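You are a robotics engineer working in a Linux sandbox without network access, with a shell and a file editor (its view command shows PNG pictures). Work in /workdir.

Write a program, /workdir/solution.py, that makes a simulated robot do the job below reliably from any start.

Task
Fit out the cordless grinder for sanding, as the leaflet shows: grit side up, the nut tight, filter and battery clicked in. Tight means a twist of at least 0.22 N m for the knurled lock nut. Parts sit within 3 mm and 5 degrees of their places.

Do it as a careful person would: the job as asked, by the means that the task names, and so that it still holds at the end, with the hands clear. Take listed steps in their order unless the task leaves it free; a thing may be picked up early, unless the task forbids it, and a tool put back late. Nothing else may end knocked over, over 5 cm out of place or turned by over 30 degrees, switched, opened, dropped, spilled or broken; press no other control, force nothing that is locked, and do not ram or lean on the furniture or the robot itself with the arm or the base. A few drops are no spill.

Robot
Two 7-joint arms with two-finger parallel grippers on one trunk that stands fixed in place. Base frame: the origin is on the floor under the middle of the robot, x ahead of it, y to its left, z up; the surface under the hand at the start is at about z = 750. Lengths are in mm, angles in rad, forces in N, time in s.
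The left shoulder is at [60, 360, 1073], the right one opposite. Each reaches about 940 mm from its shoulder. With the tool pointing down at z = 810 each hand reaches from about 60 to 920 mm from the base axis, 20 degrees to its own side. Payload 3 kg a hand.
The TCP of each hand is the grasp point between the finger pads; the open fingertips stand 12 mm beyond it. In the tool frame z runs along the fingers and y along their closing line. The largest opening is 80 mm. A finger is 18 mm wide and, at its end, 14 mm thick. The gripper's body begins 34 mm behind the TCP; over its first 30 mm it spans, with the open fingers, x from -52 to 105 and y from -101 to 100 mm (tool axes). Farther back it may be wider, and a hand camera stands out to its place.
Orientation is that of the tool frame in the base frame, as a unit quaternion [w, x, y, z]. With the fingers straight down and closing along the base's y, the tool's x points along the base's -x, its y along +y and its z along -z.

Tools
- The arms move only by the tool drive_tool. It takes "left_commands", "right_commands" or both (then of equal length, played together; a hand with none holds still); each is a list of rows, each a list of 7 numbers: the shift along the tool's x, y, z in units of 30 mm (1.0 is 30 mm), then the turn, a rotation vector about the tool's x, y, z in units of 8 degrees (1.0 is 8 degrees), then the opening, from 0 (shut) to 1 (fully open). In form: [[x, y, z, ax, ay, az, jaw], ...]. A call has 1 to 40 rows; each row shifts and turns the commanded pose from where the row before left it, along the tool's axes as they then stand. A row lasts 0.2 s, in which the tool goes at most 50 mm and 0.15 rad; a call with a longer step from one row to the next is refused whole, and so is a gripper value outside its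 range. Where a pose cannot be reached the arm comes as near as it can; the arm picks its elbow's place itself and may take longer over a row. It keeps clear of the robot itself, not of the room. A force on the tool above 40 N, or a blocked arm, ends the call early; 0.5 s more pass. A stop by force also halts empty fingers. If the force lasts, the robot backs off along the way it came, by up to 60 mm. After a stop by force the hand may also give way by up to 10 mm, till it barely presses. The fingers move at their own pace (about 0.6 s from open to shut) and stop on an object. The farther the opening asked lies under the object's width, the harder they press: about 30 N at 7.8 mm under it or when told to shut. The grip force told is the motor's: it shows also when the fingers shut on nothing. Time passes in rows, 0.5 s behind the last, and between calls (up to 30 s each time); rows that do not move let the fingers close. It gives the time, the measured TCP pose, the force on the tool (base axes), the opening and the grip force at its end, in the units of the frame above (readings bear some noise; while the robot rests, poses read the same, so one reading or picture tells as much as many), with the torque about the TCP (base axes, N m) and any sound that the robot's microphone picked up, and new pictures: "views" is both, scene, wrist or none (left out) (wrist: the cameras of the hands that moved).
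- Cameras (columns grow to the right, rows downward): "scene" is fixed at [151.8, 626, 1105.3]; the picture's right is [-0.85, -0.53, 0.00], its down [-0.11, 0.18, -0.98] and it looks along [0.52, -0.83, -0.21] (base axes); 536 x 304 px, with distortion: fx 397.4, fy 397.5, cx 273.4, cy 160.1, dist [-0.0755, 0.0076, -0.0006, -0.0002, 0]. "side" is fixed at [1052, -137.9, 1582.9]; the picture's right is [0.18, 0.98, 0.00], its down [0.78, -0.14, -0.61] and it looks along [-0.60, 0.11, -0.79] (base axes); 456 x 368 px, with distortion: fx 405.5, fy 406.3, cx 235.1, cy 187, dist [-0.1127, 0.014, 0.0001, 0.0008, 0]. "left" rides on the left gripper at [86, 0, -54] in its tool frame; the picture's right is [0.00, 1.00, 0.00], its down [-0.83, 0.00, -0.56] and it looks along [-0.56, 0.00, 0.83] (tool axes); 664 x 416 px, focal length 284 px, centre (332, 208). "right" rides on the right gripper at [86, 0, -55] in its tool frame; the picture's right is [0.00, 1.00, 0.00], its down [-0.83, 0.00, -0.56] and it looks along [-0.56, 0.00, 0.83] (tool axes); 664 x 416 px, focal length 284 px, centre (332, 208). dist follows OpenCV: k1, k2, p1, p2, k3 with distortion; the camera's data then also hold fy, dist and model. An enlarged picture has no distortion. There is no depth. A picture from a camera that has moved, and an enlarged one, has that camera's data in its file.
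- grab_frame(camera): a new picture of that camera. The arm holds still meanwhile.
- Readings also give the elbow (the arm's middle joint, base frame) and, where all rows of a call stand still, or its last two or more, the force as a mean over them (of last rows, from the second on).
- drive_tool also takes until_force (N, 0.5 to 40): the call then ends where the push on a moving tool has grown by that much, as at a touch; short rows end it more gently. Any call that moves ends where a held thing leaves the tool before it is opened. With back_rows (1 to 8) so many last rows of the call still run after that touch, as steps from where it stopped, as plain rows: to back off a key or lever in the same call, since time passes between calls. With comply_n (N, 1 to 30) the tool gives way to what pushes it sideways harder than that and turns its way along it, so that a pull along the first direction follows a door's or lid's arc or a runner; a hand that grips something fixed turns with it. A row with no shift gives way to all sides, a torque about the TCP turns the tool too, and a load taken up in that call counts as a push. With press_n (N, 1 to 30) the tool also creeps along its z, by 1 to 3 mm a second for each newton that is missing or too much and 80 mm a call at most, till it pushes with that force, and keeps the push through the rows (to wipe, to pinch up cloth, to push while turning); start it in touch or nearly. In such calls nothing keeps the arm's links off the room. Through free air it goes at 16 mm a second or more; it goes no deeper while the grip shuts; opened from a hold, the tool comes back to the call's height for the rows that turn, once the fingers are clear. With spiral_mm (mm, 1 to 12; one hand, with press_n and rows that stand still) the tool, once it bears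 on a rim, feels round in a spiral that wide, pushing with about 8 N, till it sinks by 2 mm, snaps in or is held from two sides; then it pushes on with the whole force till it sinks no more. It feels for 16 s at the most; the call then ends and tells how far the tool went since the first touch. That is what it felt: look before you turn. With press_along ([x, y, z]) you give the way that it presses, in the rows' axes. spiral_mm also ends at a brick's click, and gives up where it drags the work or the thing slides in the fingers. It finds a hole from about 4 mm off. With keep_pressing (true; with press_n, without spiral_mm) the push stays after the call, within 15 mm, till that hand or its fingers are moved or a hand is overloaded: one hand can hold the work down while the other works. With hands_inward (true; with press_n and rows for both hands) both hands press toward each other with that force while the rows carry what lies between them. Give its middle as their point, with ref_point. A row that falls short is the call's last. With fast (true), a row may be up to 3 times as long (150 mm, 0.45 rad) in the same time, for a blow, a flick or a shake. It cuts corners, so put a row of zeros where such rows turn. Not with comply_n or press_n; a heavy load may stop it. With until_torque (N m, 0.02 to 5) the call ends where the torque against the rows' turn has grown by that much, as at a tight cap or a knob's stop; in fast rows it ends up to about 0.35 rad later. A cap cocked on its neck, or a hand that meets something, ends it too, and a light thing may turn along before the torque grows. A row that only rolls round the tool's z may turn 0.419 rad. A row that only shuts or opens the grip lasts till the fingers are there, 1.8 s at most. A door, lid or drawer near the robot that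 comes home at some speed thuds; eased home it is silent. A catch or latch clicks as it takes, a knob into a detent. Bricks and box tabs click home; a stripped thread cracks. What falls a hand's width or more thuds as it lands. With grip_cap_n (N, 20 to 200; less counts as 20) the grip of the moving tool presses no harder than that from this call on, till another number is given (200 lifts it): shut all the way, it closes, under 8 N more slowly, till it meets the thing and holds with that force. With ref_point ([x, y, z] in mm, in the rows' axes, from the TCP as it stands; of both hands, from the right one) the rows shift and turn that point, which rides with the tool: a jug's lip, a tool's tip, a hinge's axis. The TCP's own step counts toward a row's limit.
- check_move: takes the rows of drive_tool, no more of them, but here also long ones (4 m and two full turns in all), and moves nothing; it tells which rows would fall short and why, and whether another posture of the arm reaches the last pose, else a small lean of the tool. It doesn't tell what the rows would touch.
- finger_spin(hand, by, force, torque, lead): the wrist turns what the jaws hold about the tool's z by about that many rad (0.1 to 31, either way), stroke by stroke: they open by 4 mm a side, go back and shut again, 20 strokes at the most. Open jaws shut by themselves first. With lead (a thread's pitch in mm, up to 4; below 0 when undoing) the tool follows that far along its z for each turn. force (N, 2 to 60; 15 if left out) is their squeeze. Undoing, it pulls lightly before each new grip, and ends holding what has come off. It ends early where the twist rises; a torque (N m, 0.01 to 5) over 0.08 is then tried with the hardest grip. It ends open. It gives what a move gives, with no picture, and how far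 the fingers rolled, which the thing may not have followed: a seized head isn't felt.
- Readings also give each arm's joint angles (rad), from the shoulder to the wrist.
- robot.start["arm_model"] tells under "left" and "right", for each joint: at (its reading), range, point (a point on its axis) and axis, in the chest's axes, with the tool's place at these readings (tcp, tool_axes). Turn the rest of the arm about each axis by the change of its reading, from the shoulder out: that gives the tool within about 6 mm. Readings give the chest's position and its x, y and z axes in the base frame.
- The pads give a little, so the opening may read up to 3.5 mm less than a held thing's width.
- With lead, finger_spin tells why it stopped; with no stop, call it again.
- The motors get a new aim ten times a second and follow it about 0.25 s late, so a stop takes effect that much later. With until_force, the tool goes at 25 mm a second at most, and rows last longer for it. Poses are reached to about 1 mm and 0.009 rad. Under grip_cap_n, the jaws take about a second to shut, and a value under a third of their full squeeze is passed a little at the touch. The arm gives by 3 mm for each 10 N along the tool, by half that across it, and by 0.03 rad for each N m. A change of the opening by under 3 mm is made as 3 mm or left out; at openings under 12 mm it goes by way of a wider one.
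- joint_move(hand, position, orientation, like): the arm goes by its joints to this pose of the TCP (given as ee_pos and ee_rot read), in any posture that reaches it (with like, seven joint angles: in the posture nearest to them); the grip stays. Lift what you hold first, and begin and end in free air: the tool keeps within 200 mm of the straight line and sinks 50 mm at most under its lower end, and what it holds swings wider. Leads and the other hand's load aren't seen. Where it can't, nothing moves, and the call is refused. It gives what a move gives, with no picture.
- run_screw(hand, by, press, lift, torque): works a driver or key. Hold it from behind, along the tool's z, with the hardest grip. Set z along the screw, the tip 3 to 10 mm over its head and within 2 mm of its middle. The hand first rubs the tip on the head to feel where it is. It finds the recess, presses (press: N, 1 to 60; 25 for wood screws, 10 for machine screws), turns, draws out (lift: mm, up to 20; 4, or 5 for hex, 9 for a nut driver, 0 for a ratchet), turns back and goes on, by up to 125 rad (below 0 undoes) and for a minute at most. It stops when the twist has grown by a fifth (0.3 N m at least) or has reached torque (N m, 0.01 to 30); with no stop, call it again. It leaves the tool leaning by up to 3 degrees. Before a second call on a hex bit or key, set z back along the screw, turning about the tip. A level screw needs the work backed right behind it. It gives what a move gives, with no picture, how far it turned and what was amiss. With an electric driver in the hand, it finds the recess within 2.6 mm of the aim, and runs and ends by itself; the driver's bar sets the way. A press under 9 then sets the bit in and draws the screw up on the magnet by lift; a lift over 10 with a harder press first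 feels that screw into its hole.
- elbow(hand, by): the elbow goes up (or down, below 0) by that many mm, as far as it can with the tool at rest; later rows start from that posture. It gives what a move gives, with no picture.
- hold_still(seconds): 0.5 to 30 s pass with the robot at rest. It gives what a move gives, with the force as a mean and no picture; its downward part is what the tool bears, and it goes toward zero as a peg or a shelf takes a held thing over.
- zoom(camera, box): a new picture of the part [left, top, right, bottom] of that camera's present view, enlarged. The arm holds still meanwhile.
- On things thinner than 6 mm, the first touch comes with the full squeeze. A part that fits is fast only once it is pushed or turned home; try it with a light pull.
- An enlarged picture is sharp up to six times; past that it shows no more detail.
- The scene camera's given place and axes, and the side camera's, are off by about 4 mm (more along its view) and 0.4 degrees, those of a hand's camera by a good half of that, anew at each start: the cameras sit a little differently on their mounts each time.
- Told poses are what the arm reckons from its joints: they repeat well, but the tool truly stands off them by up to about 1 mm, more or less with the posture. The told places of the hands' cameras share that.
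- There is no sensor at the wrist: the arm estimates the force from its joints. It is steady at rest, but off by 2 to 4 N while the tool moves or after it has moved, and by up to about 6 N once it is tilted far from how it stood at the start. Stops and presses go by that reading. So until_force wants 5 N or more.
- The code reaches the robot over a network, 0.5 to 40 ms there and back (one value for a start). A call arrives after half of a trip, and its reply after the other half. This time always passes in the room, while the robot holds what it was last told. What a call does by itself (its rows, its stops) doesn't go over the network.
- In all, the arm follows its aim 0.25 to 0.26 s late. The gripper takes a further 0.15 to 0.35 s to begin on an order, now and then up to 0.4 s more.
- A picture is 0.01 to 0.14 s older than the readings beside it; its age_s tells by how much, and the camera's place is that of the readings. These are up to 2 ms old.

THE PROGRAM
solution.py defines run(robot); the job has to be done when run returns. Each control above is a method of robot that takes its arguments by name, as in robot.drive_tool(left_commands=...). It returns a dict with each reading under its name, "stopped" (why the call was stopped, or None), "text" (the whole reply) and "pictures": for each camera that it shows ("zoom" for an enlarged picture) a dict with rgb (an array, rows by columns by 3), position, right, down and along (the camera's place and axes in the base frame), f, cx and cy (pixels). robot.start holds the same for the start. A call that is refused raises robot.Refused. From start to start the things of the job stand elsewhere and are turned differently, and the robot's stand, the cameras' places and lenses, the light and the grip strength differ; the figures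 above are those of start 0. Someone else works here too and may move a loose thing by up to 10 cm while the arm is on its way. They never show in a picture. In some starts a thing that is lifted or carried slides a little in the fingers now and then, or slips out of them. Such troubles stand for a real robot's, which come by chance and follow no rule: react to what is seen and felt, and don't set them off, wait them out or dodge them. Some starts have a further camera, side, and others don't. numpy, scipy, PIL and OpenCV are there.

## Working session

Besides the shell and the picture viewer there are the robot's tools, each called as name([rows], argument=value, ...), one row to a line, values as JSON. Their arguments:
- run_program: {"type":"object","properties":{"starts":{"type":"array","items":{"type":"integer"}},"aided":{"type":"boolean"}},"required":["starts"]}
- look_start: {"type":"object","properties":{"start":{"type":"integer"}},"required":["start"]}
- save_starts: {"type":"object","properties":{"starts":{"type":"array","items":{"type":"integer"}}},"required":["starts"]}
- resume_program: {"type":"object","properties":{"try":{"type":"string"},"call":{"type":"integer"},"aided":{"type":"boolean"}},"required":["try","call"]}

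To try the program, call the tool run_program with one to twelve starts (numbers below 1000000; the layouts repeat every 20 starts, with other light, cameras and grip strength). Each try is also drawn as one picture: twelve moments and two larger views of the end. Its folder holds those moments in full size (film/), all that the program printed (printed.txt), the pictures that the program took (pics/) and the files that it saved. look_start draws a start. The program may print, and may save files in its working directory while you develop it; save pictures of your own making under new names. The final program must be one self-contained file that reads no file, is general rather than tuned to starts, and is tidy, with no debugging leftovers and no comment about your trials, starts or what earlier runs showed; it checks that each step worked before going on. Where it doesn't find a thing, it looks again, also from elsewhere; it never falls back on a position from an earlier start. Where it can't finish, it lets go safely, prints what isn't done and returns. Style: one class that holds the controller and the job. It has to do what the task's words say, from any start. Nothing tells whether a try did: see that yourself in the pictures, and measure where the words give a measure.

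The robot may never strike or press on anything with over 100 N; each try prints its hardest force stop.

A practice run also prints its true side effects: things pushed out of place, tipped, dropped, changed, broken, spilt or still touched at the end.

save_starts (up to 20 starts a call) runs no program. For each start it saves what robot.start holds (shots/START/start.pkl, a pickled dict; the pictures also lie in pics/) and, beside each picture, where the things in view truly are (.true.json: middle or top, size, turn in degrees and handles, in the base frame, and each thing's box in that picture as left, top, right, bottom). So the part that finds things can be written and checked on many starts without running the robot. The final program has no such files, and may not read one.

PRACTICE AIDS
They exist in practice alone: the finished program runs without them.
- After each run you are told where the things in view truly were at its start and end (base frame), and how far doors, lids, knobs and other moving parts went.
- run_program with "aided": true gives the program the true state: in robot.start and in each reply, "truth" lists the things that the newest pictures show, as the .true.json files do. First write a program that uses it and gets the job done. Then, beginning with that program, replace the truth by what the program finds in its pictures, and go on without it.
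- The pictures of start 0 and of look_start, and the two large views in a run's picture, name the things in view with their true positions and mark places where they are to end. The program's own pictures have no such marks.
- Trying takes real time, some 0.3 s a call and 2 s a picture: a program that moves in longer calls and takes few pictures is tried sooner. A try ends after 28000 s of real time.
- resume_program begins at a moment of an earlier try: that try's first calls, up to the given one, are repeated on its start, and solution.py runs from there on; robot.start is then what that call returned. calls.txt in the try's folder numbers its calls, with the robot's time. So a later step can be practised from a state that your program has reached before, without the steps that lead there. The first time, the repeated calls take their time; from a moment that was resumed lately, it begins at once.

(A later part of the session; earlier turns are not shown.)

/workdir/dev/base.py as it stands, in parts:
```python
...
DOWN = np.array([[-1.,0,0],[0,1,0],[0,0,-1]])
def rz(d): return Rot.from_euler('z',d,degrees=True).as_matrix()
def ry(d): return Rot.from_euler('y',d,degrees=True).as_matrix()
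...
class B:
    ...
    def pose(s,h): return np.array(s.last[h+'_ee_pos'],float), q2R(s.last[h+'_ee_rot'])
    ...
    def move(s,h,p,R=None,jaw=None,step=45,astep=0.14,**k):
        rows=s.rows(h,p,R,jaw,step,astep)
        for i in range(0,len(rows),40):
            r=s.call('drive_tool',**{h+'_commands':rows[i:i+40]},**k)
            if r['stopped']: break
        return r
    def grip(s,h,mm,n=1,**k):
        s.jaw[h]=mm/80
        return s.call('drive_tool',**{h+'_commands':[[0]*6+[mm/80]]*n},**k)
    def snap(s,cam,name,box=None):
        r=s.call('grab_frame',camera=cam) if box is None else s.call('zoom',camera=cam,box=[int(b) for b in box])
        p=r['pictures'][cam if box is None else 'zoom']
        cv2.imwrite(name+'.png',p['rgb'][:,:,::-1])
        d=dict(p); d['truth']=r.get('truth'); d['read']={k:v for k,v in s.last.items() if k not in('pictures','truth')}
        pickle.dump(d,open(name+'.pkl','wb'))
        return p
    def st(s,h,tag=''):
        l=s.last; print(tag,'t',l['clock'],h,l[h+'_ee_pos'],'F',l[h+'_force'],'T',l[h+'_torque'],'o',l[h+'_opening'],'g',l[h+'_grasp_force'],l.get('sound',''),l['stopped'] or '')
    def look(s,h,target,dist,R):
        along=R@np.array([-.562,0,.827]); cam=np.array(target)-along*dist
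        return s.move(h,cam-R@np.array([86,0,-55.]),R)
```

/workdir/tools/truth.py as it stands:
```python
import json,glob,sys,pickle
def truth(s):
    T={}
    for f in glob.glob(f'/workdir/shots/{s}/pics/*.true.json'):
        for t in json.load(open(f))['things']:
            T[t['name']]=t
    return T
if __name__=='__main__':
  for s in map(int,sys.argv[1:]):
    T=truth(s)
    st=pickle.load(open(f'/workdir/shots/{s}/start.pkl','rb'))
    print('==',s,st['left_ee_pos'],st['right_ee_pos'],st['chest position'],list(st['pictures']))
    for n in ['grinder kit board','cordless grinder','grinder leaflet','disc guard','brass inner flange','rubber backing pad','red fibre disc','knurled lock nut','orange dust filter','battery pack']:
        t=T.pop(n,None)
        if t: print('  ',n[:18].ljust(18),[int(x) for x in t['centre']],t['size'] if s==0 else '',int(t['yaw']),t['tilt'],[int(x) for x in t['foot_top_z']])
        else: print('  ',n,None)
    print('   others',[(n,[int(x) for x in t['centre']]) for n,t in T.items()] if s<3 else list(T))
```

```bash
cd /workdir; ls -R runs/002_start0; cat runs/002_start0/calls.txt; cat > tools/mont.py <<'E'
import sys,cv2,numpy as np
# mont.py out cols scale flip files...
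out,cols,sc,flip=sys.argv[1],int(sys.argv[2]),float(sys.argv[3]),int(sys.argv[4])
ims=[]
for f in sys.argv[5:]:
    i=cv2.imread(f)
    if flip: i=i[::-1,::-1].copy()
    i=cv2.resize(i,None,fx=sc,fy=sc,interpolation=cv2.INTER_CUBIC if sc>1 else cv2.INTER_AREA)
    cv2.putText(i,f[-36:-4],(3,12),0,0.42,(0,255,255),1); ims.append(i)
H=max(i.shape[0] for i in ims);W=max(i.shape[1] for i in ims)
rows=-(-len(ims)//cols);M=np.zeros((rows*H,cols*W,3),np.uint8)
for k,i in enumerate(ims): M[k//cols*H:k//cols*H+i.shape[0],k%cols*W:k%cols*W+i.shape[1]]=i
cv2.imwrite(out,M)
E
python3 tools/mont.py /tmp/m.png 2 1 1 runs/002_start0/leaf{3,2,1,0,}.png
```

```text
runs/002_start0:
calls.txt
film
film.png
leaf.pkl
leaf.png
leaf0.pkl
leaf0.png
leaf1.pkl
leaf1.png
leaf2.pkl
leaf2.png
leaf3.pkl
leaf3.png
pics
printed.txt
solution.py

runs/002_start0/film:
00_0s.png
01_0s.png
02_0s.png
03_0s.png
04_0s.png
05_0s.png
06_2s.png
07_2s.png
08_2s.png
09_2s.png
10_2s.png
11_2s.png

runs/002_start0/pics:
000_left.json
000_left.png
000_right.json
000_right.png
000_scene.json
000_scene.png
000_side.json
000_side.png
002_right.json
002_right.png
003_zoom.json
003_zoom.png
004_zoom.json
004_zoom.png
005_zoom.json
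005_zoom.png
006_zoom.json
006_zoom.png
1 1.6 s drive_tool
2 1.6 s grab_frame
3 1.6 s zoom
4 1.7 s zoom
5 1.7 s zoom
6 1.8 s zoom
```

View /tmp/m.png

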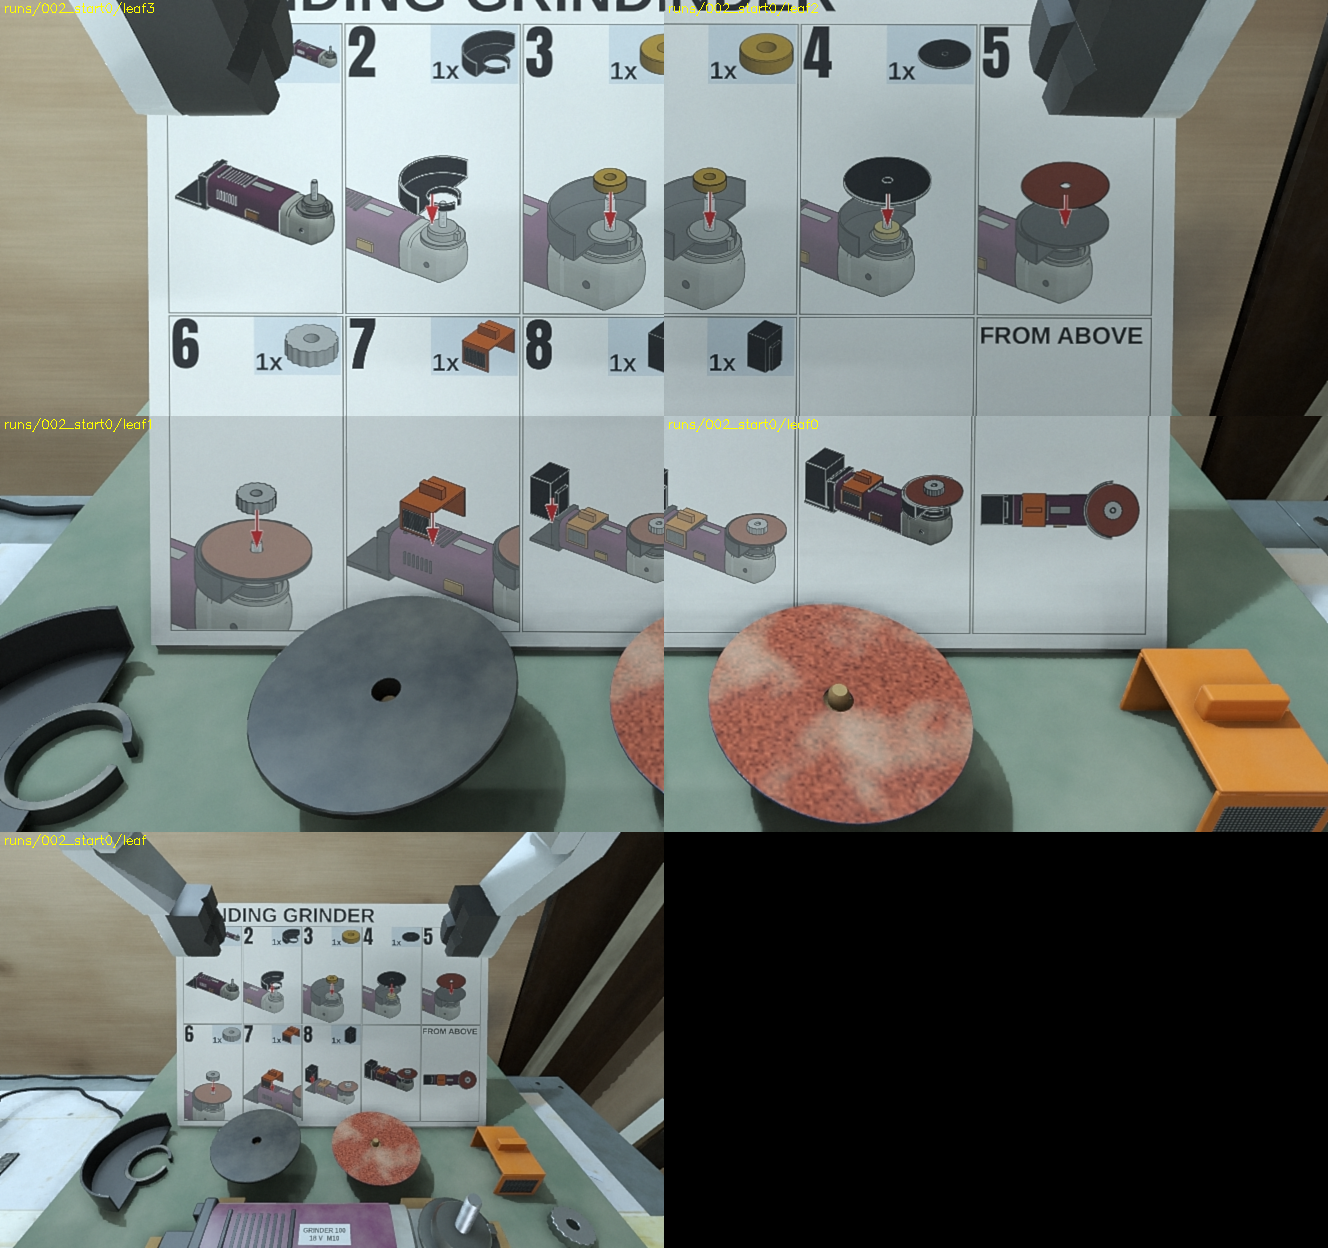

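View /workdir/runs/002_start0/film.png

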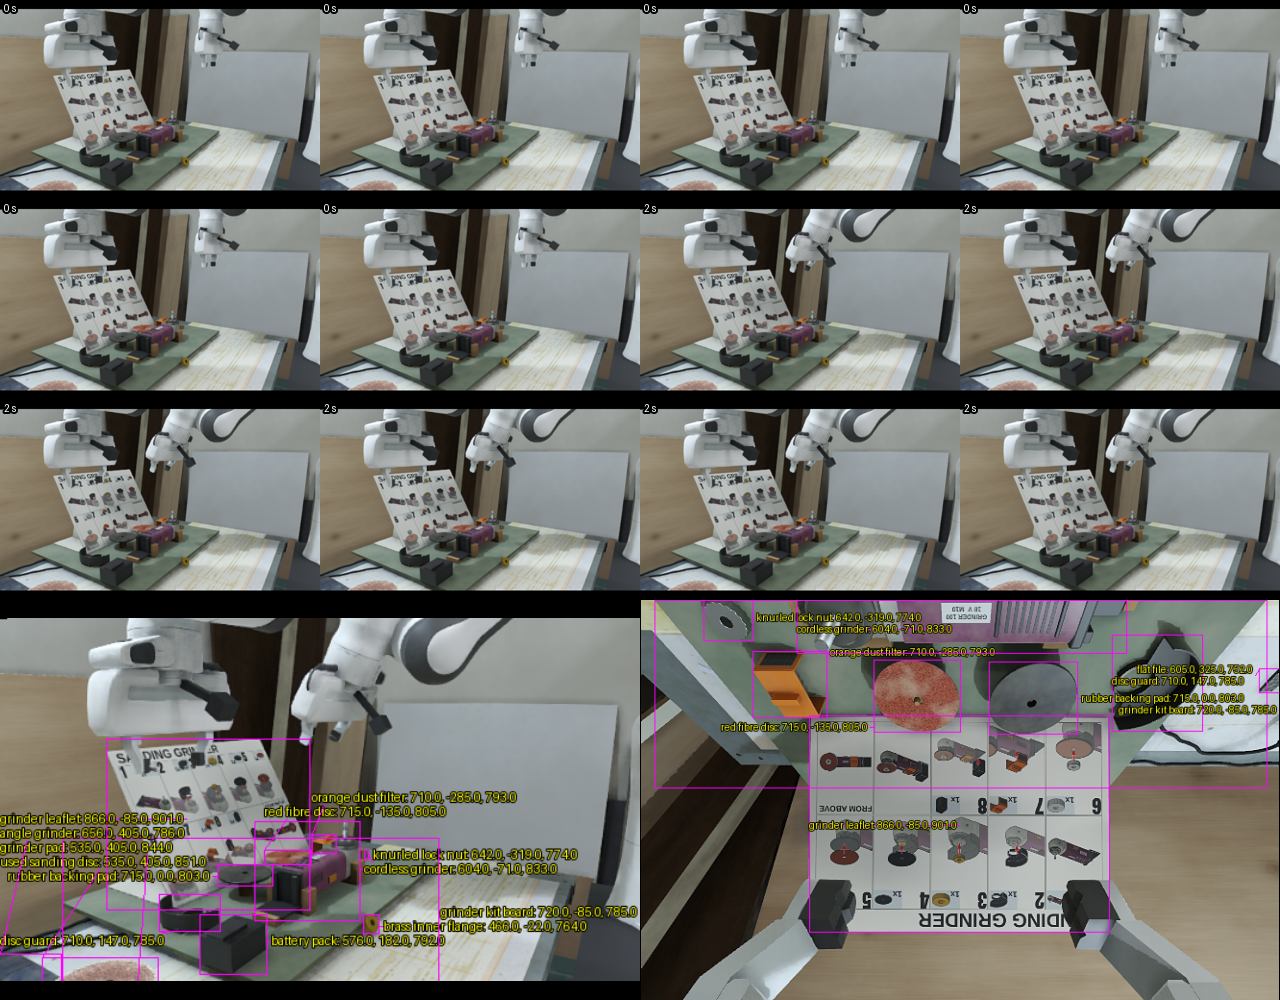

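save_starts(starts=[20,21,22,23,24,25,26,27,28,29,30,31,32,33,34,35,36,37,38,39])

```text
shots/20: start.pkl, pics/000_scene.true.json, pics/000_right.true.json, pics/000_left.true.json, pics/000_side.true.json
shots/21: start.pkl, pics/000_scene.true.json, pics/000_right.true.json, pics/000_left.true.json, pics/000_side.true.json
shots/22: start.pkl, pics/000_scene.true.json, pics/000_right.true.json, pics/000_left.true.json, pics/000_side.true.json
shots/23: start.pkl, pics/000_scene.true.json, pics/000_right.true.json, pics/000_left.true.json, pics/000_side.true.json
shots/24: start.pkl, pics/000_scene.true.json, pics/000_right.true.json, pics/000_left.true.json, pics/000_side.true.json
shots/25: start.pkl, pics/000_scene.true.json, pics/000_right.true.json, pics/000_left.true.json, pics/000_side.true.json
shots/26: start.pkl, pics/000_scene.true.json, pics/000_right.true.json, pics/000_left.true.json, pics/000_side.true.json
shots/27: start.pkl, pics/000_scene.true.json, pics/000_right.true.json, pics/000_left.true.json, pics/000_side.true.json
shots/28: start.pkl, pics/000_scene.true.json, pics/000_right.true.json, pics/000_left.true.json, pics/000_side.true.json
shots/29: start.pkl, pics/000_scene.true.json, pics/000_right.true.json, pics/000_left.true.json, pics/000_side.true.json
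shots/30: start.pkl, pics/000_scene.true.json, pics/000_right.true.json, pics/000_left.true.json, pics/000_side.true.json
shots/31: start.pkl, pics/000_scene.true.json, pics/000_right.true.json, pics/000_left.true.json, pics/000_side.true.json
shots/32: start.pkl, pics/000_scene.true.json, pics/000_right.true.json, pics/000_left.true.json, pics/000_side.true.json
shots/33: start.pkl, pics/000_scene.true.json, pics/000_right.true.json, pics/000_left.true.json, pics/000_side.true.json
shots/34: start.pkl, pics/000_scene.true.json, pics/000_right.true.json, pics/000_left.true.json, pics/000_side.true.json
shots/35: start.pkl, pics/000_scene.true.json, pics/000_right.true.json, pics/000_left.true.json, pics/000_side.true.json
shots/36: start.pkl, pics/000_scene.true.json, pics/000_right.true.json, pics/000_left.true.json, pics/000_side.true.json
shots/37: start.pkl, pics/000_scene.true.json, pics/000_right.true.json, pics/000_left.true.json, pics/000_side.true.json
shots/38: start.pkl, pics/000_scene.true.json, pics/000_right.true.json, pics/000_left.true.json, pics/000_side.true.json
shots/39: start.pkl, pics/000_scene.true.json, pics/000_right.true.json, pics/000_left.true.json, pics/000_side.true.json
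```

```bash
cd /workdir; python3 tools/truth.py 20 21 25 35
```

```text
== 20 [574.6, 255.3, 1069.6] [587.6, -282.1, 1070.5] [0.0, 0.1, 1072.9] ['scene', 'right', 'left', 'side']
   grinder kit board  [720, -85, 785]  -90 0 [750, 820]
   cordless grinder   [604, -71, 833]  -90 0 [778, 887]
   grinder leaflet None
   disc guard         [710, 147, 785]  -90 0 [768, 802]
   brass inner flange [466, -21, 764]  73 56 [745, 783]
   rubber backing pad [715, 0, 803]  -90 0 [796, 810]
   red fibre disc     [715, -135, 805]  -90 0 [804, 805]
   knurled lock nut   [642, -319, 774]  103 0 [768, 780]
   orange dust filter [710, -285, 793]  -90 0 [768, 817]
   battery pack       [576, 182, 792]  100 90 [768, 816]
   others ['used sanding disc', 'grinder pad', 'glue spreader', 'flat file', 'angle grinder', 'cut-off glue bottle', 'laminate chip']
== 21 [580.4, 224.9, 1102.5] [545.9, -224.5, 1135.0] [-0.0, 0.0, 1072.9] ['scene', 'right', 'left', 'side']
   grinder kit board  [720, -85, 785]  -90 0 [750, 820]
   cordless grinder   [604, -71, 833]  -90 0 [778, 887]
   grinder leaflet None
   disc guard         [688, 264, 770]  152 14 [736, 803]
   brass inner flange [449, -310, 754]  130 0 [750, 759]
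   rubber backing pad [715, 0, 803]  -90 0 [796, 810]
   red fibre disc     [715, -135, 805]  -90 0 [804, 805]
   knurled lock nut   [692, -223, 774]  76 0 [768, 780]
   orange dust filter [710, -285, 793]  -90 0 [768, 817]
   battery pack       [572, 237, 787]  90 105 [750, 823]
   others ['used sanding disc', 'grinder pad', 'glue spreader', 'flat file', 'angle grinder', 'grinder switch', 'cut-off glue bottle']
== 25 [560.8, 326.1, 1144.6] [408.4, -594.4, 1073.8] [-0.0, 0.1, 1072.9] ['scene', 'right', 'left', 'side']
   grinder kit board None
   cordless grinder None
   grinder leaflet None
   disc guard         [686, 362, 768]  64 14 [739, 797]
   brass inner flange [499, -138, 754]  157 180 [750, 759]
   rubber backing pad [765, 100, 803]  -90 0 [796, 810]
   red fibre disc     [765, -35, 805]  -90 0 [804, 805]
   knurled lock nut   [682, -175, 774]  -51 0 [768, 780]
   orange dust filter [760, -185, 793]  -90 0 [768, 817]
   battery pack       [615, 247, 806]  -90 0 [768, 844]
   others ['used sanding disc', 'grinder pad', 'glue spreader', 'flat file', 'angle grinder', 'cut-off glue bottle']
== 35 [540.8, 325.0, 1142.8] [500.1, -138.2, 1142.4] [0.1, -0.1, 1073.0] ['scene', 'right', 'left', 'side']
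   grinder kit board None
   cordless grinder   [654, -21, 833]  -90 0 [778, 887]
   grinder leaflet None
   disc guard         [662, 293, 774]  -92 24 [742, 807]
   brass inner flange [493, -62, 754]  -47 0 [750, 759]
   rubber backing pad [765, 50, 803]  -90 0 [796, 810]
   red fibre disc     [765, -85, 805]  -90 0 [804, 805]
   knurled lock nut   [660, -250, 774]  -90 0 [768, 780]
   orange dust filter [760, -235, 793]  -90 0 [768, 817]
   battery pack       [654, 188, 792]  -159 90 [768, 816]
   others ['glue spreader', 'used sanding disc', 'grinder pad', 'cut-off glue bottle', 'angle grinder', 'flat file', 'grinder switch', 'laminate chip']
```

```bash
cd /workdir; cat >> dev/base.py <<'E'
    def proj(s,p,X):
        d=np.array(X,float)-p['position']; z=d@p['along']
        return np.stack([p['cx']+p['f']*(d@p['right'])/z,p['cy']+p['f']*(d@p['down'])/z],-1),z
    def zoom_at(s,h,X,size,name):
        p,R=s.pose(h)
        c=dict(position=p+R@np.array([86,0,-55.]),right=R[:,1],down=R@np.array([-.827,0,-.562]),along=R@np.array([-.562,0,.827]),f=284,cx=332,cy=208)
        uv,z=s.proj(c,X); hh=max(size*284/z/2,35); w=hh*664/416
        u=np.clip(uv[0],w,664-w); v=np.clip(uv[1],hh,416-hh)
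        return s.snap(h,name,[u-w,v-hh,u+w,v+hh])
E
cat > dev/e2.py <<'E'
def run(robot):
    b=B(robot)
    b.move('left',[450,420,1120],DOWN)
    h='right'
    S=[605,-82,855]
    def v(h,name,X,d,yaw,tilt,size):
        R=rz(yaw)@ry(tilt)@DOWN
        b.look(h,X,d,R); b.st(h,name)
        b.zoom_at(h,X,size,name)
    v(h,'sp0',S,220,0,0,90)
    v(h,'sp1',S,260,0,-50,120)
    b.zoom_at(h,[605,130,825],120,'rear1')
    b.zoom_at(h,[710,-185,795],80,'fil1')
    b.zoom_at(h,[620,-162,774],50,'nut1')
    v(h,'sp2',S,260,0,30,90)
    b.zoom_at(h,[620,-162,774],50,'nut2')
    b.zoom_at(h,[438,-175,754],50,'fl2')
    v(h,'sp3',S,260,90,-45,120)
    b.snap(h,'full3')
    v(h,'disc3',[715,-35,800],300,70,-38,100)
    b.zoom_at(h,[715,100,800],100,'pad3')
    b.zoom_at(h,[710,-185,795],80,'fil3')
    v(h,'fil4',[710,-185,795],200,90,-20,80)
    v(h,'fil5',[710,-185,795],250,0,20,90)
    v(h,'fl0',[438,-175,754],160,0,-10,50)
    b.move(h,[450,-300,1100],DOWN)
    b.snap(h,'fing80'); b.grip(h,20); b.snap(h,'fing20'); b.grip(h,0); b.snap(h,'fing0')
    h='left'
    v(h,'rear0',[605,140,820],220,0,0,110)
    v(h,'rear2',[605,140,820],260,0,30,110)
    b.zoom_at(h,[565,247,820],90,'bat2')
    b.zoom_at(h,[710,247,785],130,'guard2')
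    v(h,'rear3',[605,140,820],260,-90,0,110)
    b.zoom_at(h,[565,247,820],90,'bat3')
    b.zoom_at(h,[710,247,785],130,'guard3')
    v(h,'rear4',[605,140,820],260,0,-45,110)
    b.zoom_at(h,[565,247,806],100,'bat4')
    v(h,'guard0',[710,247,785],230,0,0,120)
    v(h,'guard1',[710,247,785],260,60,0,120)
    b.zoom_at(h,[565,247,806],100,'bat1')
    v(h,'pad5',[715,100,800],300,-65,-25,100)
    b.snap('scene','sc1',[150,170,330,285])
    b.snap('scene','sc')
    b.snap('side','side')
E
cat dev/base.py dev/e2.py > solution.py
```

```text
(no output)
```

run_program(starts=[13], aided=true)

```text
start 13: the program ran to its end; ended at 46 s after 54 calls; force stops 0; side effects: none; picture: runs/004_start13/film.png
truly, at the start (base frame, mm): disc guard middle [710.0, 247.0, 785.0], turned -90.0 degrees; brass inner flange middle [438.0, -175.0, 754.0], turned 7.0 degrees; rubber backing pad middle [715.0, 100.0, 803.0], turned -90.0 degrees; red fibre disc middle [715.0, -35.0, 805.0], turned -90.0 degrees; knurled lock nut middle [620.0, -162.0, 774.0], turned -69.0 degrees; orange dust filter middle [710.0, -185.0, 792.0], turned -90.0 degrees; battery pack middle [565.0, 247.0, 806.0], turned -90.0 degrees; used sanding disc middle [535.0, 505.0, 851.0], turned -90.0 degrees; grinder pad middle [535.0, 505.0, 844.0], turned to 0.0 degrees (shut 0.0, open 360.0); cordless grinder middle [604.0, 29.0, 833.0], turned -90.0 degrees; angle grinder middle [656.0, 505.0, 786.0], turned 180.0 degrees; flat file middle [605.0, 425.0, 752.0], turned 3.0 degrees; grinder switch middle [633.0, 539.0, 780.0], slid to 0.0 (shut 0.0, open 11.0); cut-off glue bottle middle [575.0, 655.0, 885.0], turned -90.0 degrees; laminate chip middle [720.0, -300.0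, 751.0], turned 50.0 degrees; grinder kit board middle [720.0, 15.0, 785.0], turned -90.0 degrees
truly, at the end (base frame, mm): disc guard middle [710.0, 247.0, 785.0], turned -90.0 degrees; brass inner flange middle [451.0, -260.0, 754.0], turned 7.0 degrees; rubber backing pad middle [715.0, 100.0, 803.0], turned -90.0 degrees; red fibre disc middle [715.0, -35.0, 805.0], turned -90.0 degrees; knurled lock nut middle [620.0, -162.0, 774.0], turned -69.0 degrees; orange dust filter middle [710.0, -185.0, 792.0], turned -90.0 degrees; battery pack middle [565.0, 247.0, 806.0], turned -90.0 degrees; flat file middle [605.0, 425.0, 752.0], turned 3.0 degrees; cordless grinder middle [604.0, 29.0, 833.0], turned -90.0 degrees; grinder kit board middle [720.0, 15.0, 785.0], turned -90.0 degrees; used sanding disc middle [535.0, 505.0, 851.0], turned -90.0 degrees; grinder pad middle [535.0, 505.0, 844.0], turned to 0.0 degrees (shut 0.0, open 360.0); angle grinder middle [656.0, 505.0, 786.0], turned 180.0 degrees; grinder leaflet middle [866.0, 15.0, 901.0], turned -90.0 degrees; grinder switch middle [633.0, 539.0, 780.0], slid to 0.0 (shut 0.0, open 11.0); laminate chip middle [390.0, -265.0, 751.0], turned -30.0 degrees
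truly, parts that move: grinder pad turns from 0 (shut) to 360 (open) degrees: 0 at the start, 0 to 0 on the way, 0 at the end; grinder switch slides from 0 (shut) to 11 (open) mm: 0 at the start, 0 to 0 on the way, 0 at the end
sp0 t 2.7 right [567.3, -81.5, 981.8] F [0.5, -1.7, -0.5] T [0.28, -0.04, -0.01] o 80.0 g 0.1  
sp1 t 6.3 right [444.7, -83.4, 912.9] F [1.8, -1.0, -1.1] T [0.2, -0.09, -0.22] o 80.0 g 0.1  
sp2 t 9.1 right [632.6, -80.8, 1022.5] F [-0.3, -2.0, -2.3] T [0.18, 0.07, 0.06] o 80.0 g 0.0  
sp3 t 12.6 right [603.9, -238.0, 926.2] F [2.0, -2.3, -3.1] T [0.27, 0.51, 0.15] o 80.0 g 0.2  
disc3 t 13.8 right [652.4, -208.0, 901.5] F [2.4, -3.1, -2.0] T [0.23, 0.34, 0.22] o 80.0 g 0.1  
fil4 t 15.2 right [709.7, -246.8, 890.3] F [1.8, -0.3, -2.3] T [0.06, 0.29, 0.03] o 80.0 g 0.1  
fil5 t 18.4 right [710.3, -185.0, 956.7] F [-1.4, -3.8, -2.2] T [0.33, -0.19, 0.07] o 80.0 g 0.1  
fl0 t 20.7 right [420.3, -174.5, 829.1] F [0.5, 0.7, -0.8] T [0.07, -0.08, -0.2] o 80.0 g 0.1  
rear0 t 27.7 left [567.2, 139.6, 947.1] F [-0.6, 1.0, 0.2] T [-0.06, 0.24, -0.02] o 80.0 g 0.0  
rear2 t 29.2 left [633.8, 141.0, 988.1] F [0.7, -0.8, 0.3] T [-0.16, 0.16, -0.1] o 80.0 g 0.1  
rear3 t 32.2 left [604.6, 199.6, 981.1] F [0.5, -0.4, 0.5] T [0.12, 0.08, 0.01] o 80.0 g 0.0  
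rear4 t 38.0 left [448.6, 139.6, 889.9] F [-1.4, 0.0, 0.2] T [0.0, 0.18, -0.02] o 80.0 g 0.1  
guard0 t 40.4 left [667.4, 246.4, 920.3] F [-1.1, 0.2, 0.2] T [-0.02, 0.19, -0.1] o 80.0 g 0.1  
guard1 t 42.5 left [679.6, 194.9, 945.6] F [-0.8, 0.1, -1.1] T [-0.04, 0.16, -0.25] o 80.0 g 0.1  
pad5 t 46.3 left [649.1, 241.7, 940.1] F [0.0, -0.4, -0.1] T [0.06, -0.03, 0.16] o 80.0 g 0.0
```

```bash
cd /workdir; python3 tools/mont.py /tmp/m.png 3 0.9 1 runs/004_start13/{sp0,sp1,sp2,sp3,full3,disc3,pad3,pad5,fil3,fil4,fil5,fil1}.png; python3 tools/mont.py /tmp/m2.png 3 0.9 1 runs/004_start13/{rear0,rear2,rear3,rear4,bat1,bat2,bat3,bat4,guard0,guard1,guard2,guard3}.png
```

```text
(no output)
```

View /tmp/m.png

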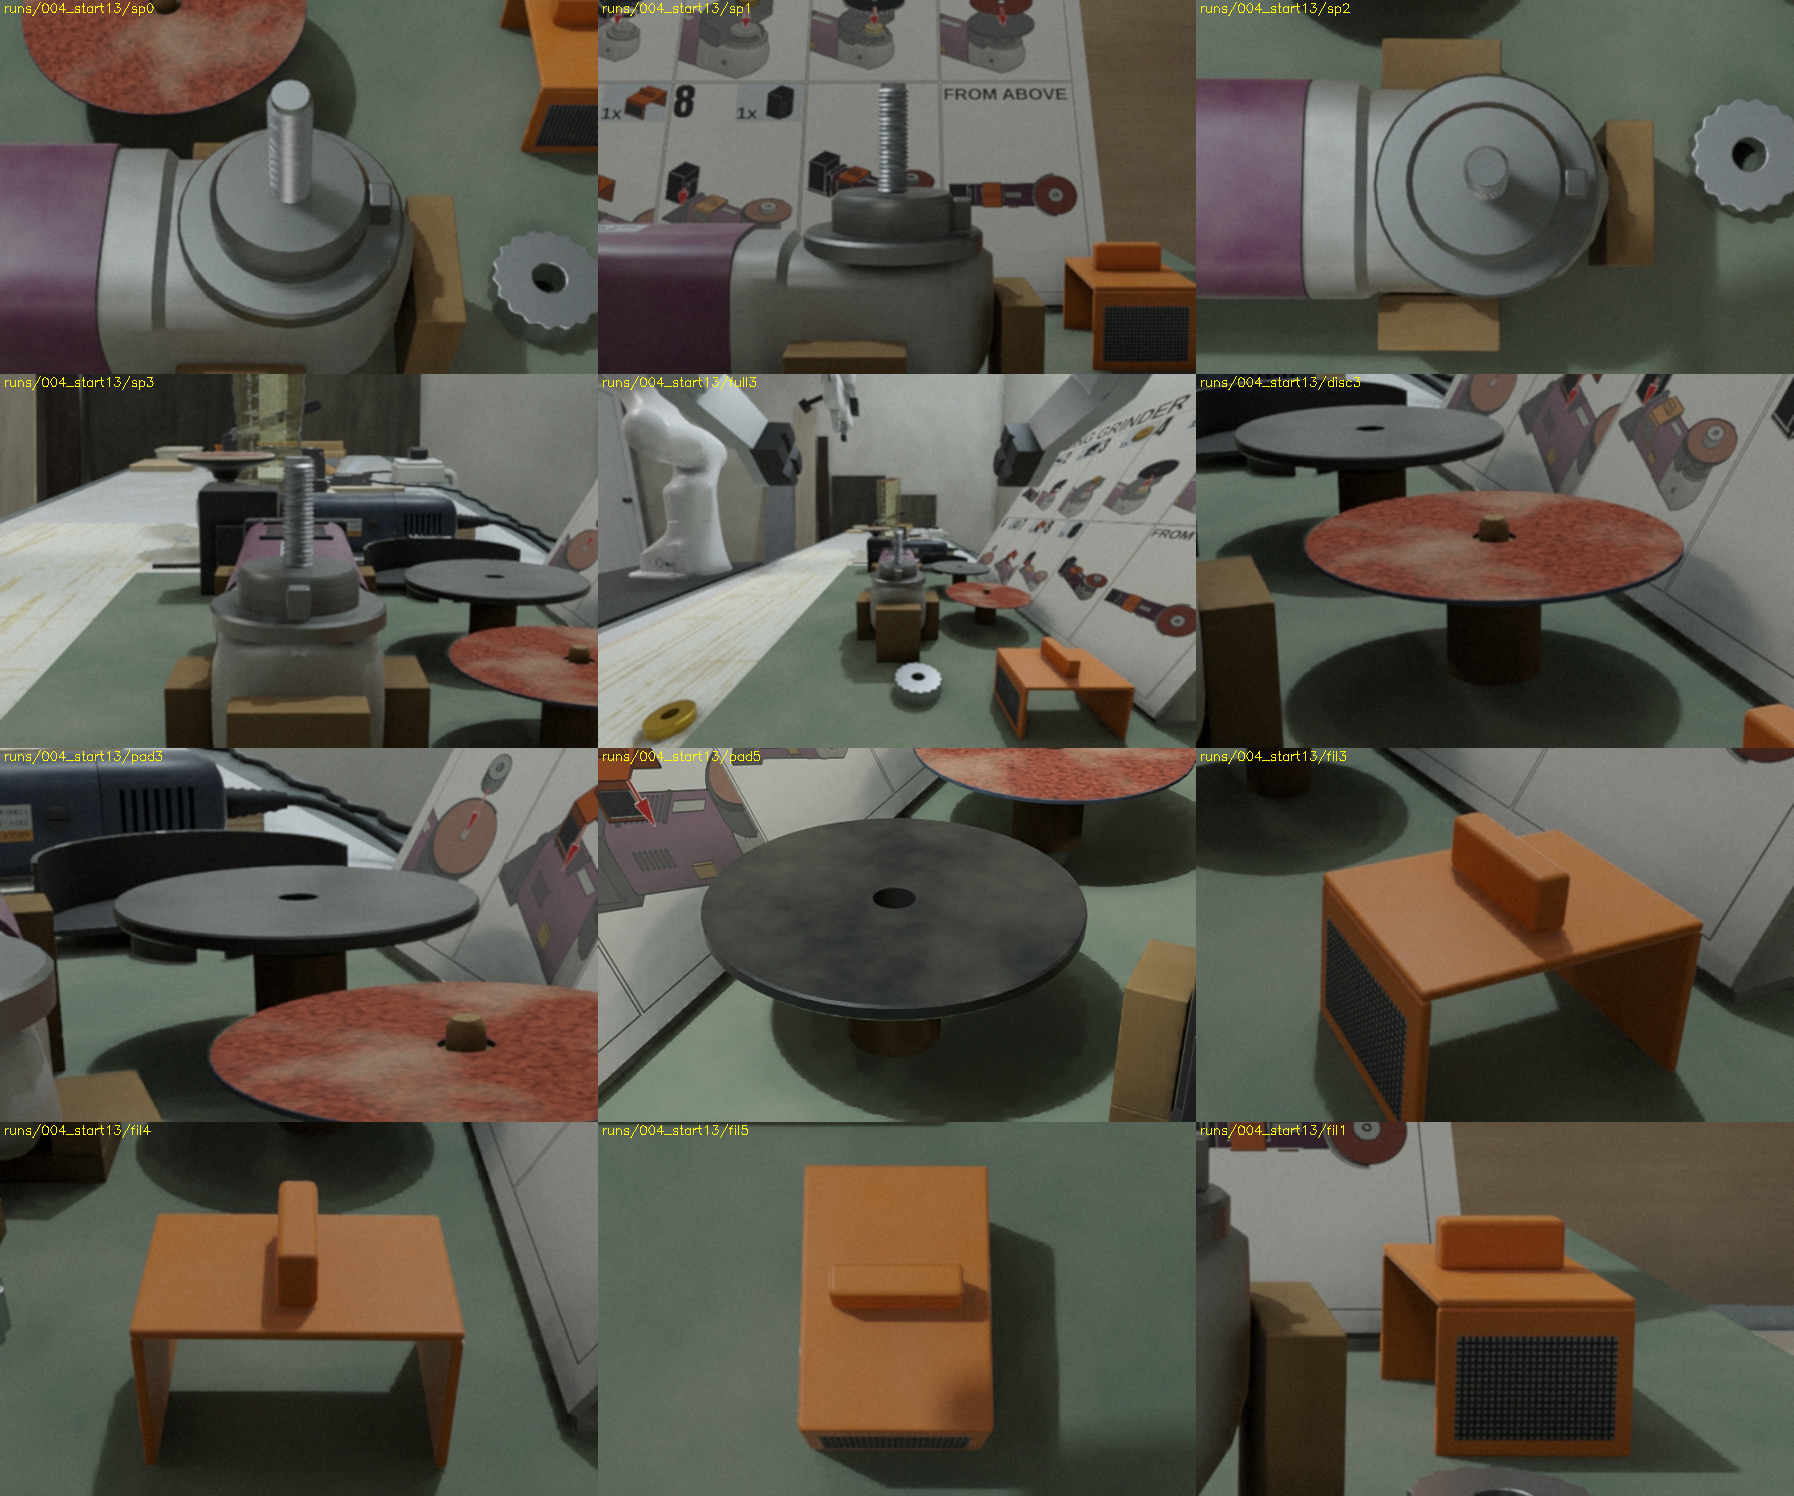

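View /tmp/m2.png

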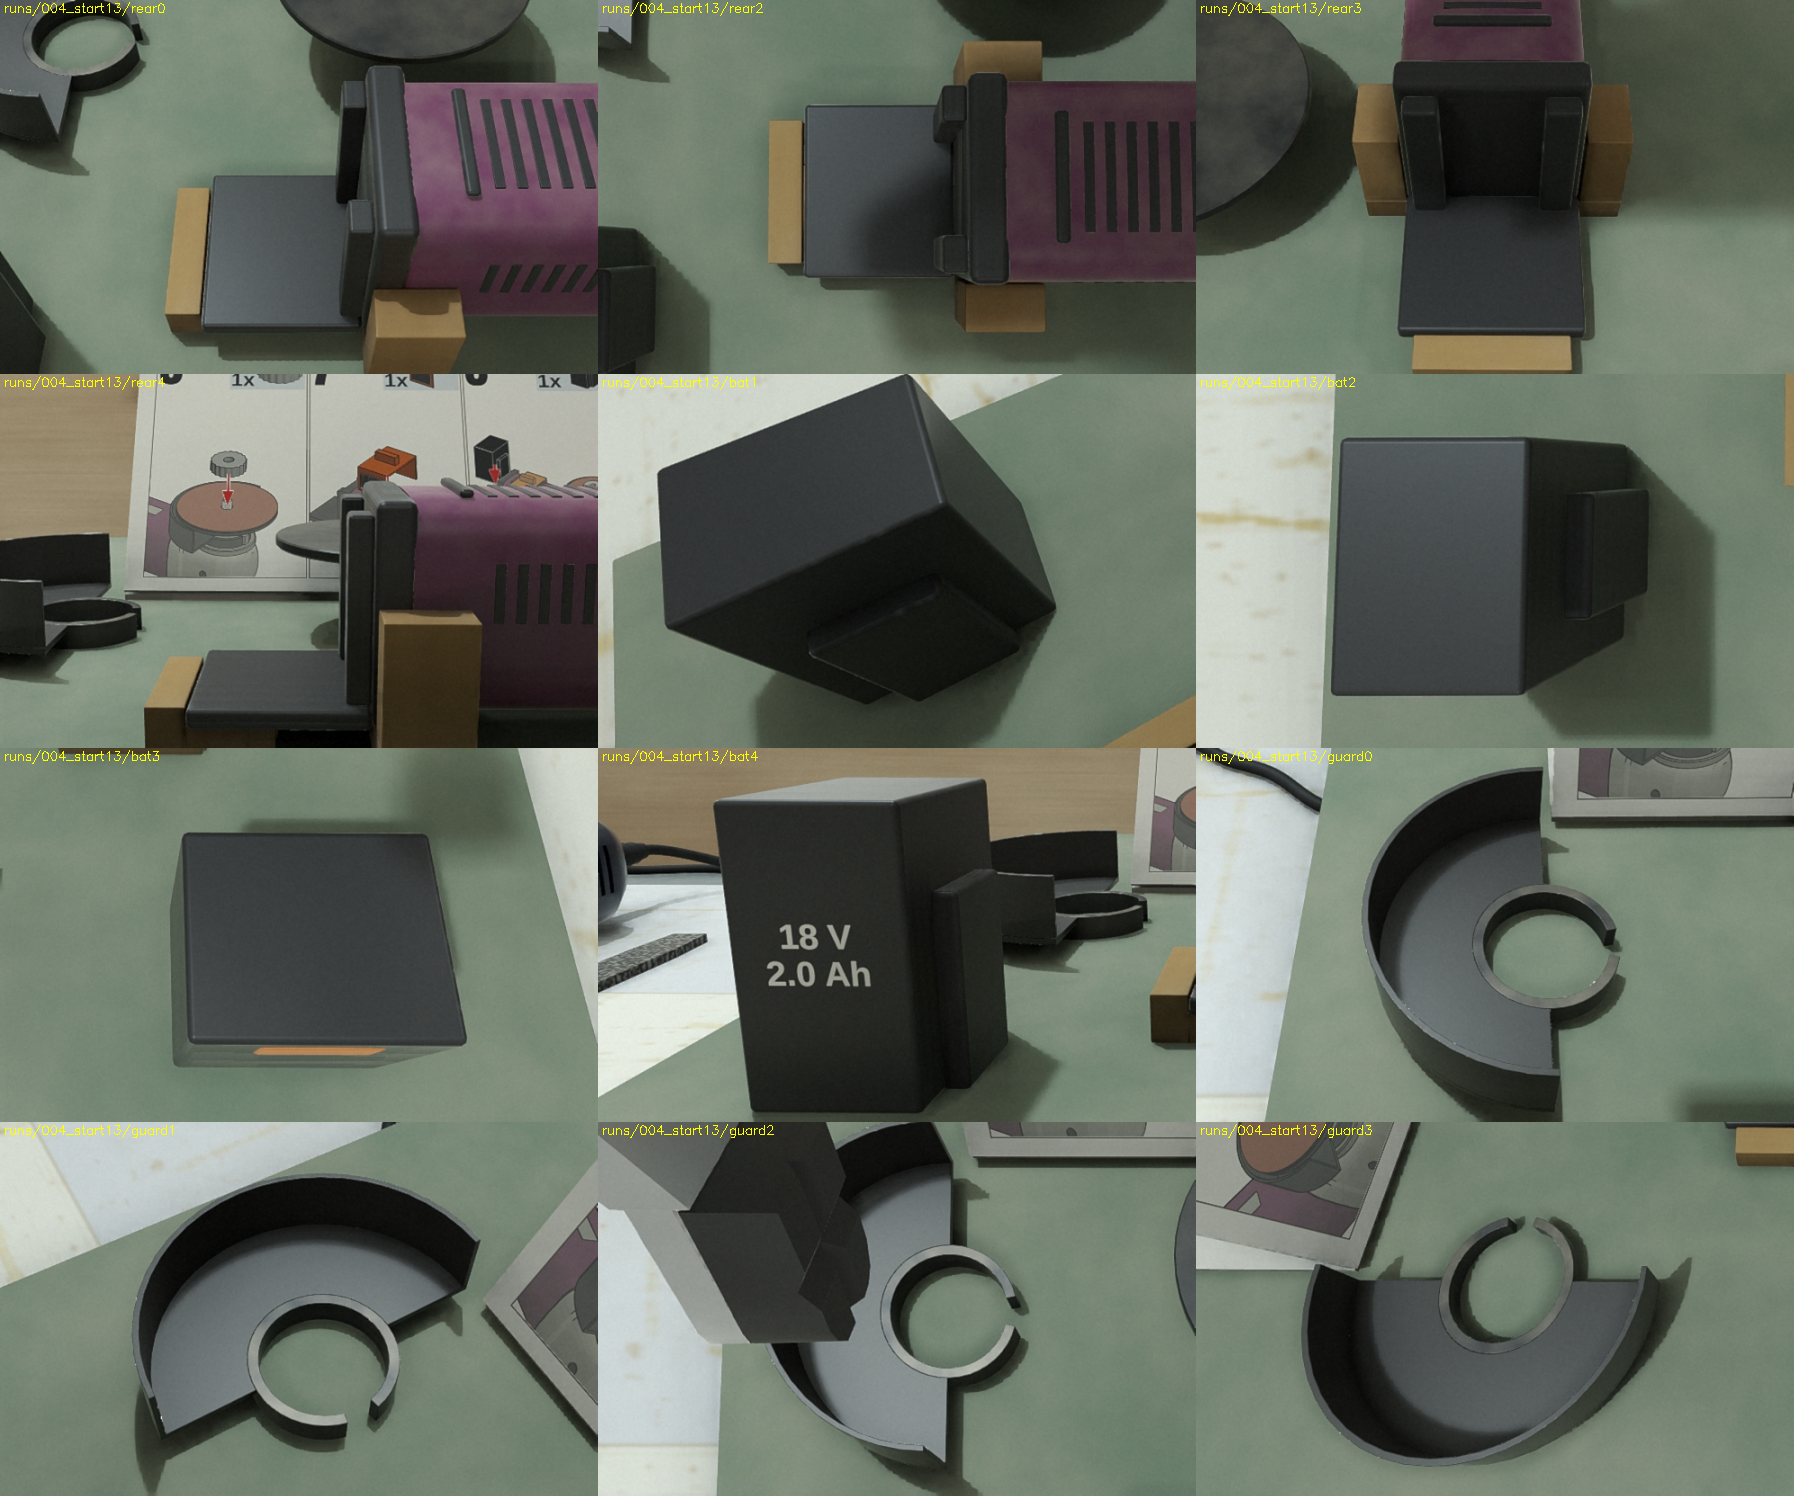

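```bash
cd /workdir; python3 tools/mont.py /tmp/m.png 3 0.9 0 runs/004_start13/{fing80,fing20,fing0,nut1,nut2,fl2,sc1,sc,side}.png
```

```text
(no output)
```

View /tmp/m.png

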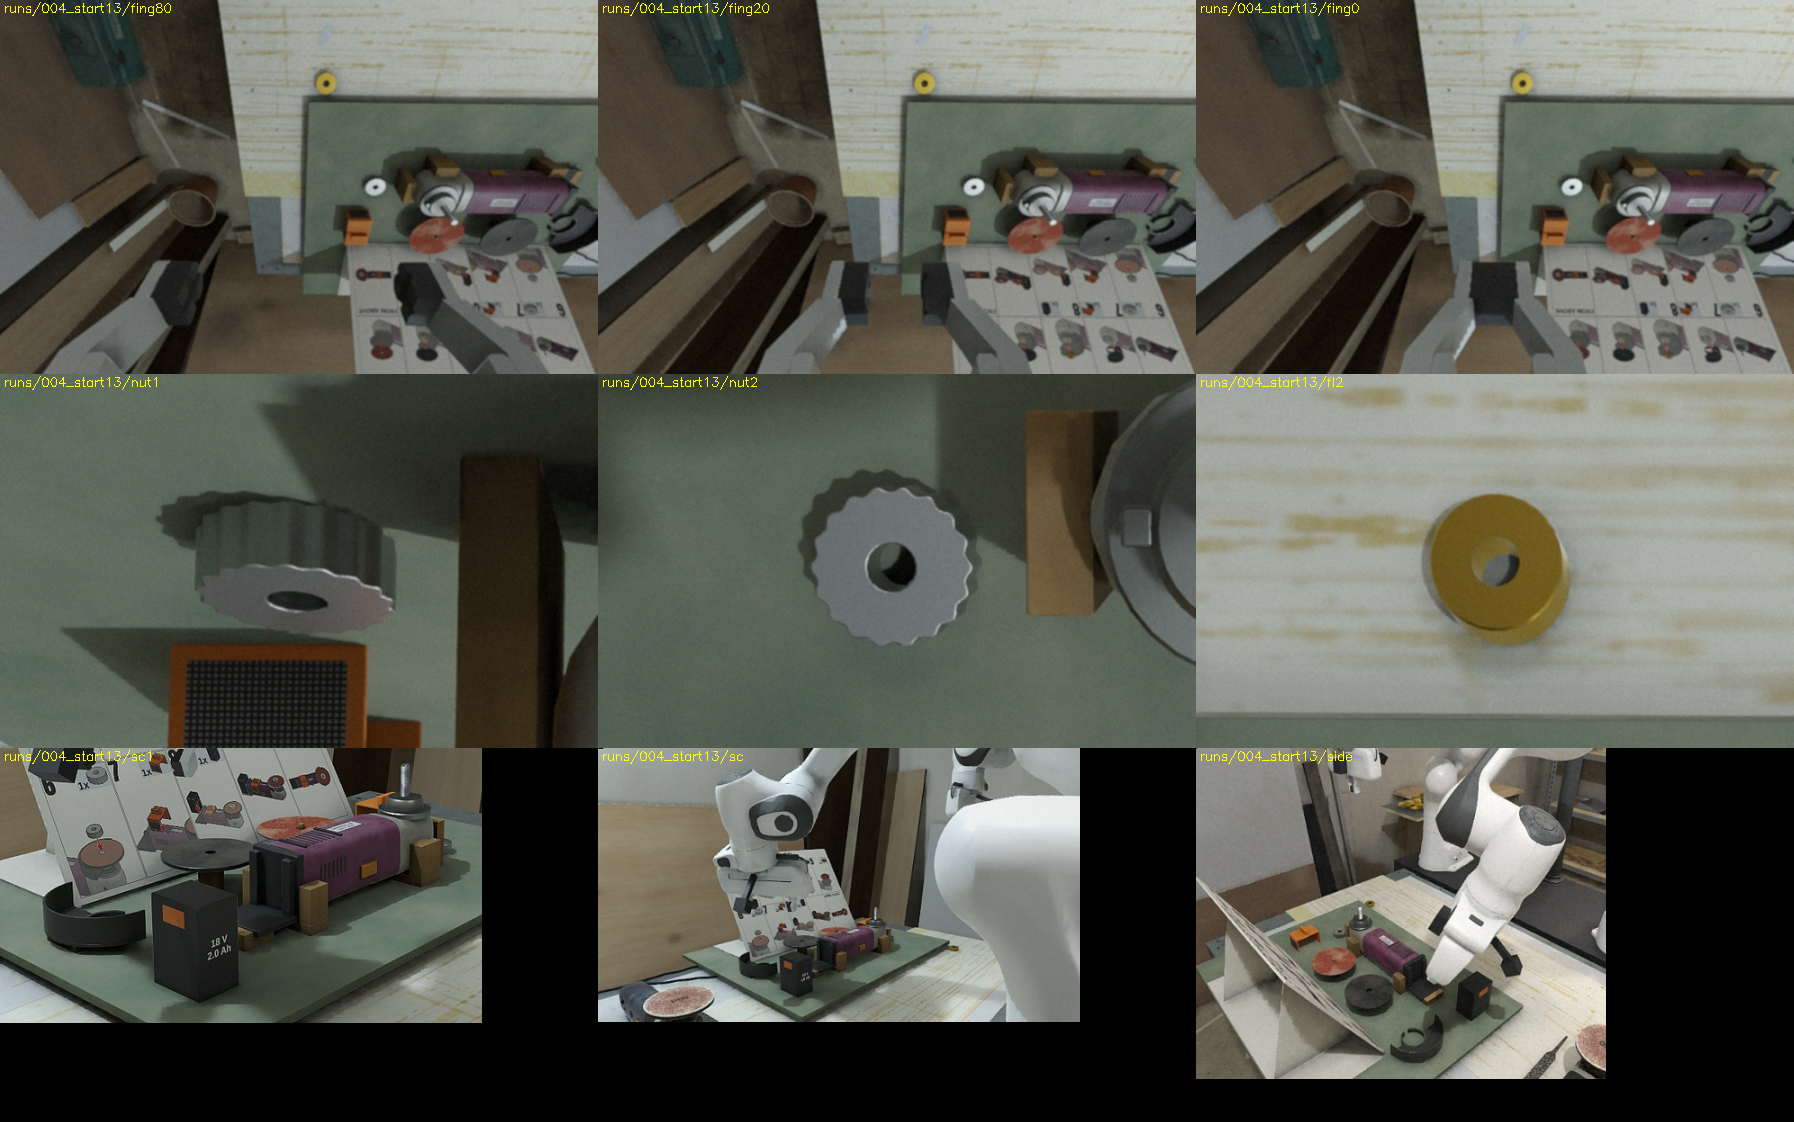

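```bash
cd /workdir; cat > dev/e3.py <<'E'
def run(robot):
    b=B(robot)
    P=np.array([520,-120,1000.])
    b.move('right',P,rz(90)@DOWN,jaw=30)
    R=rz(-90)@ry(-56)@DOWN
    b.look('left',P+[0,0,30],450,R); b.st('left'); b.st('right')
    b.zoom_at('left',P+[0,0,10],80,'a0')
    b.zoom_at('left',P+[0,0,70],190,'a1')
    b.zoom_at('left',P+[0,0,150],400,'a2')
    b.move('right',P,rz(0)@DOWN,jaw=80)
    b.zoom_at('left',P+[0,0,10],80,'b0')
    b.zoom_at('left',P+[0,0,70],190,'b1')
    b.zoom_at('left',P+[0,0,150],400,'b2')
    b.move('right',P,rz(40)@DOWN,jaw=80)
    b.look('left',P+[0,0,-20],300,R)
    b.zoom_at('left',P+[0,0,0],50,'c0')
    b.snap('right','c1',[430,280,570,370])
E
cat dev/base.py dev/e3.py > solution.py
```

```text
(no output)
```

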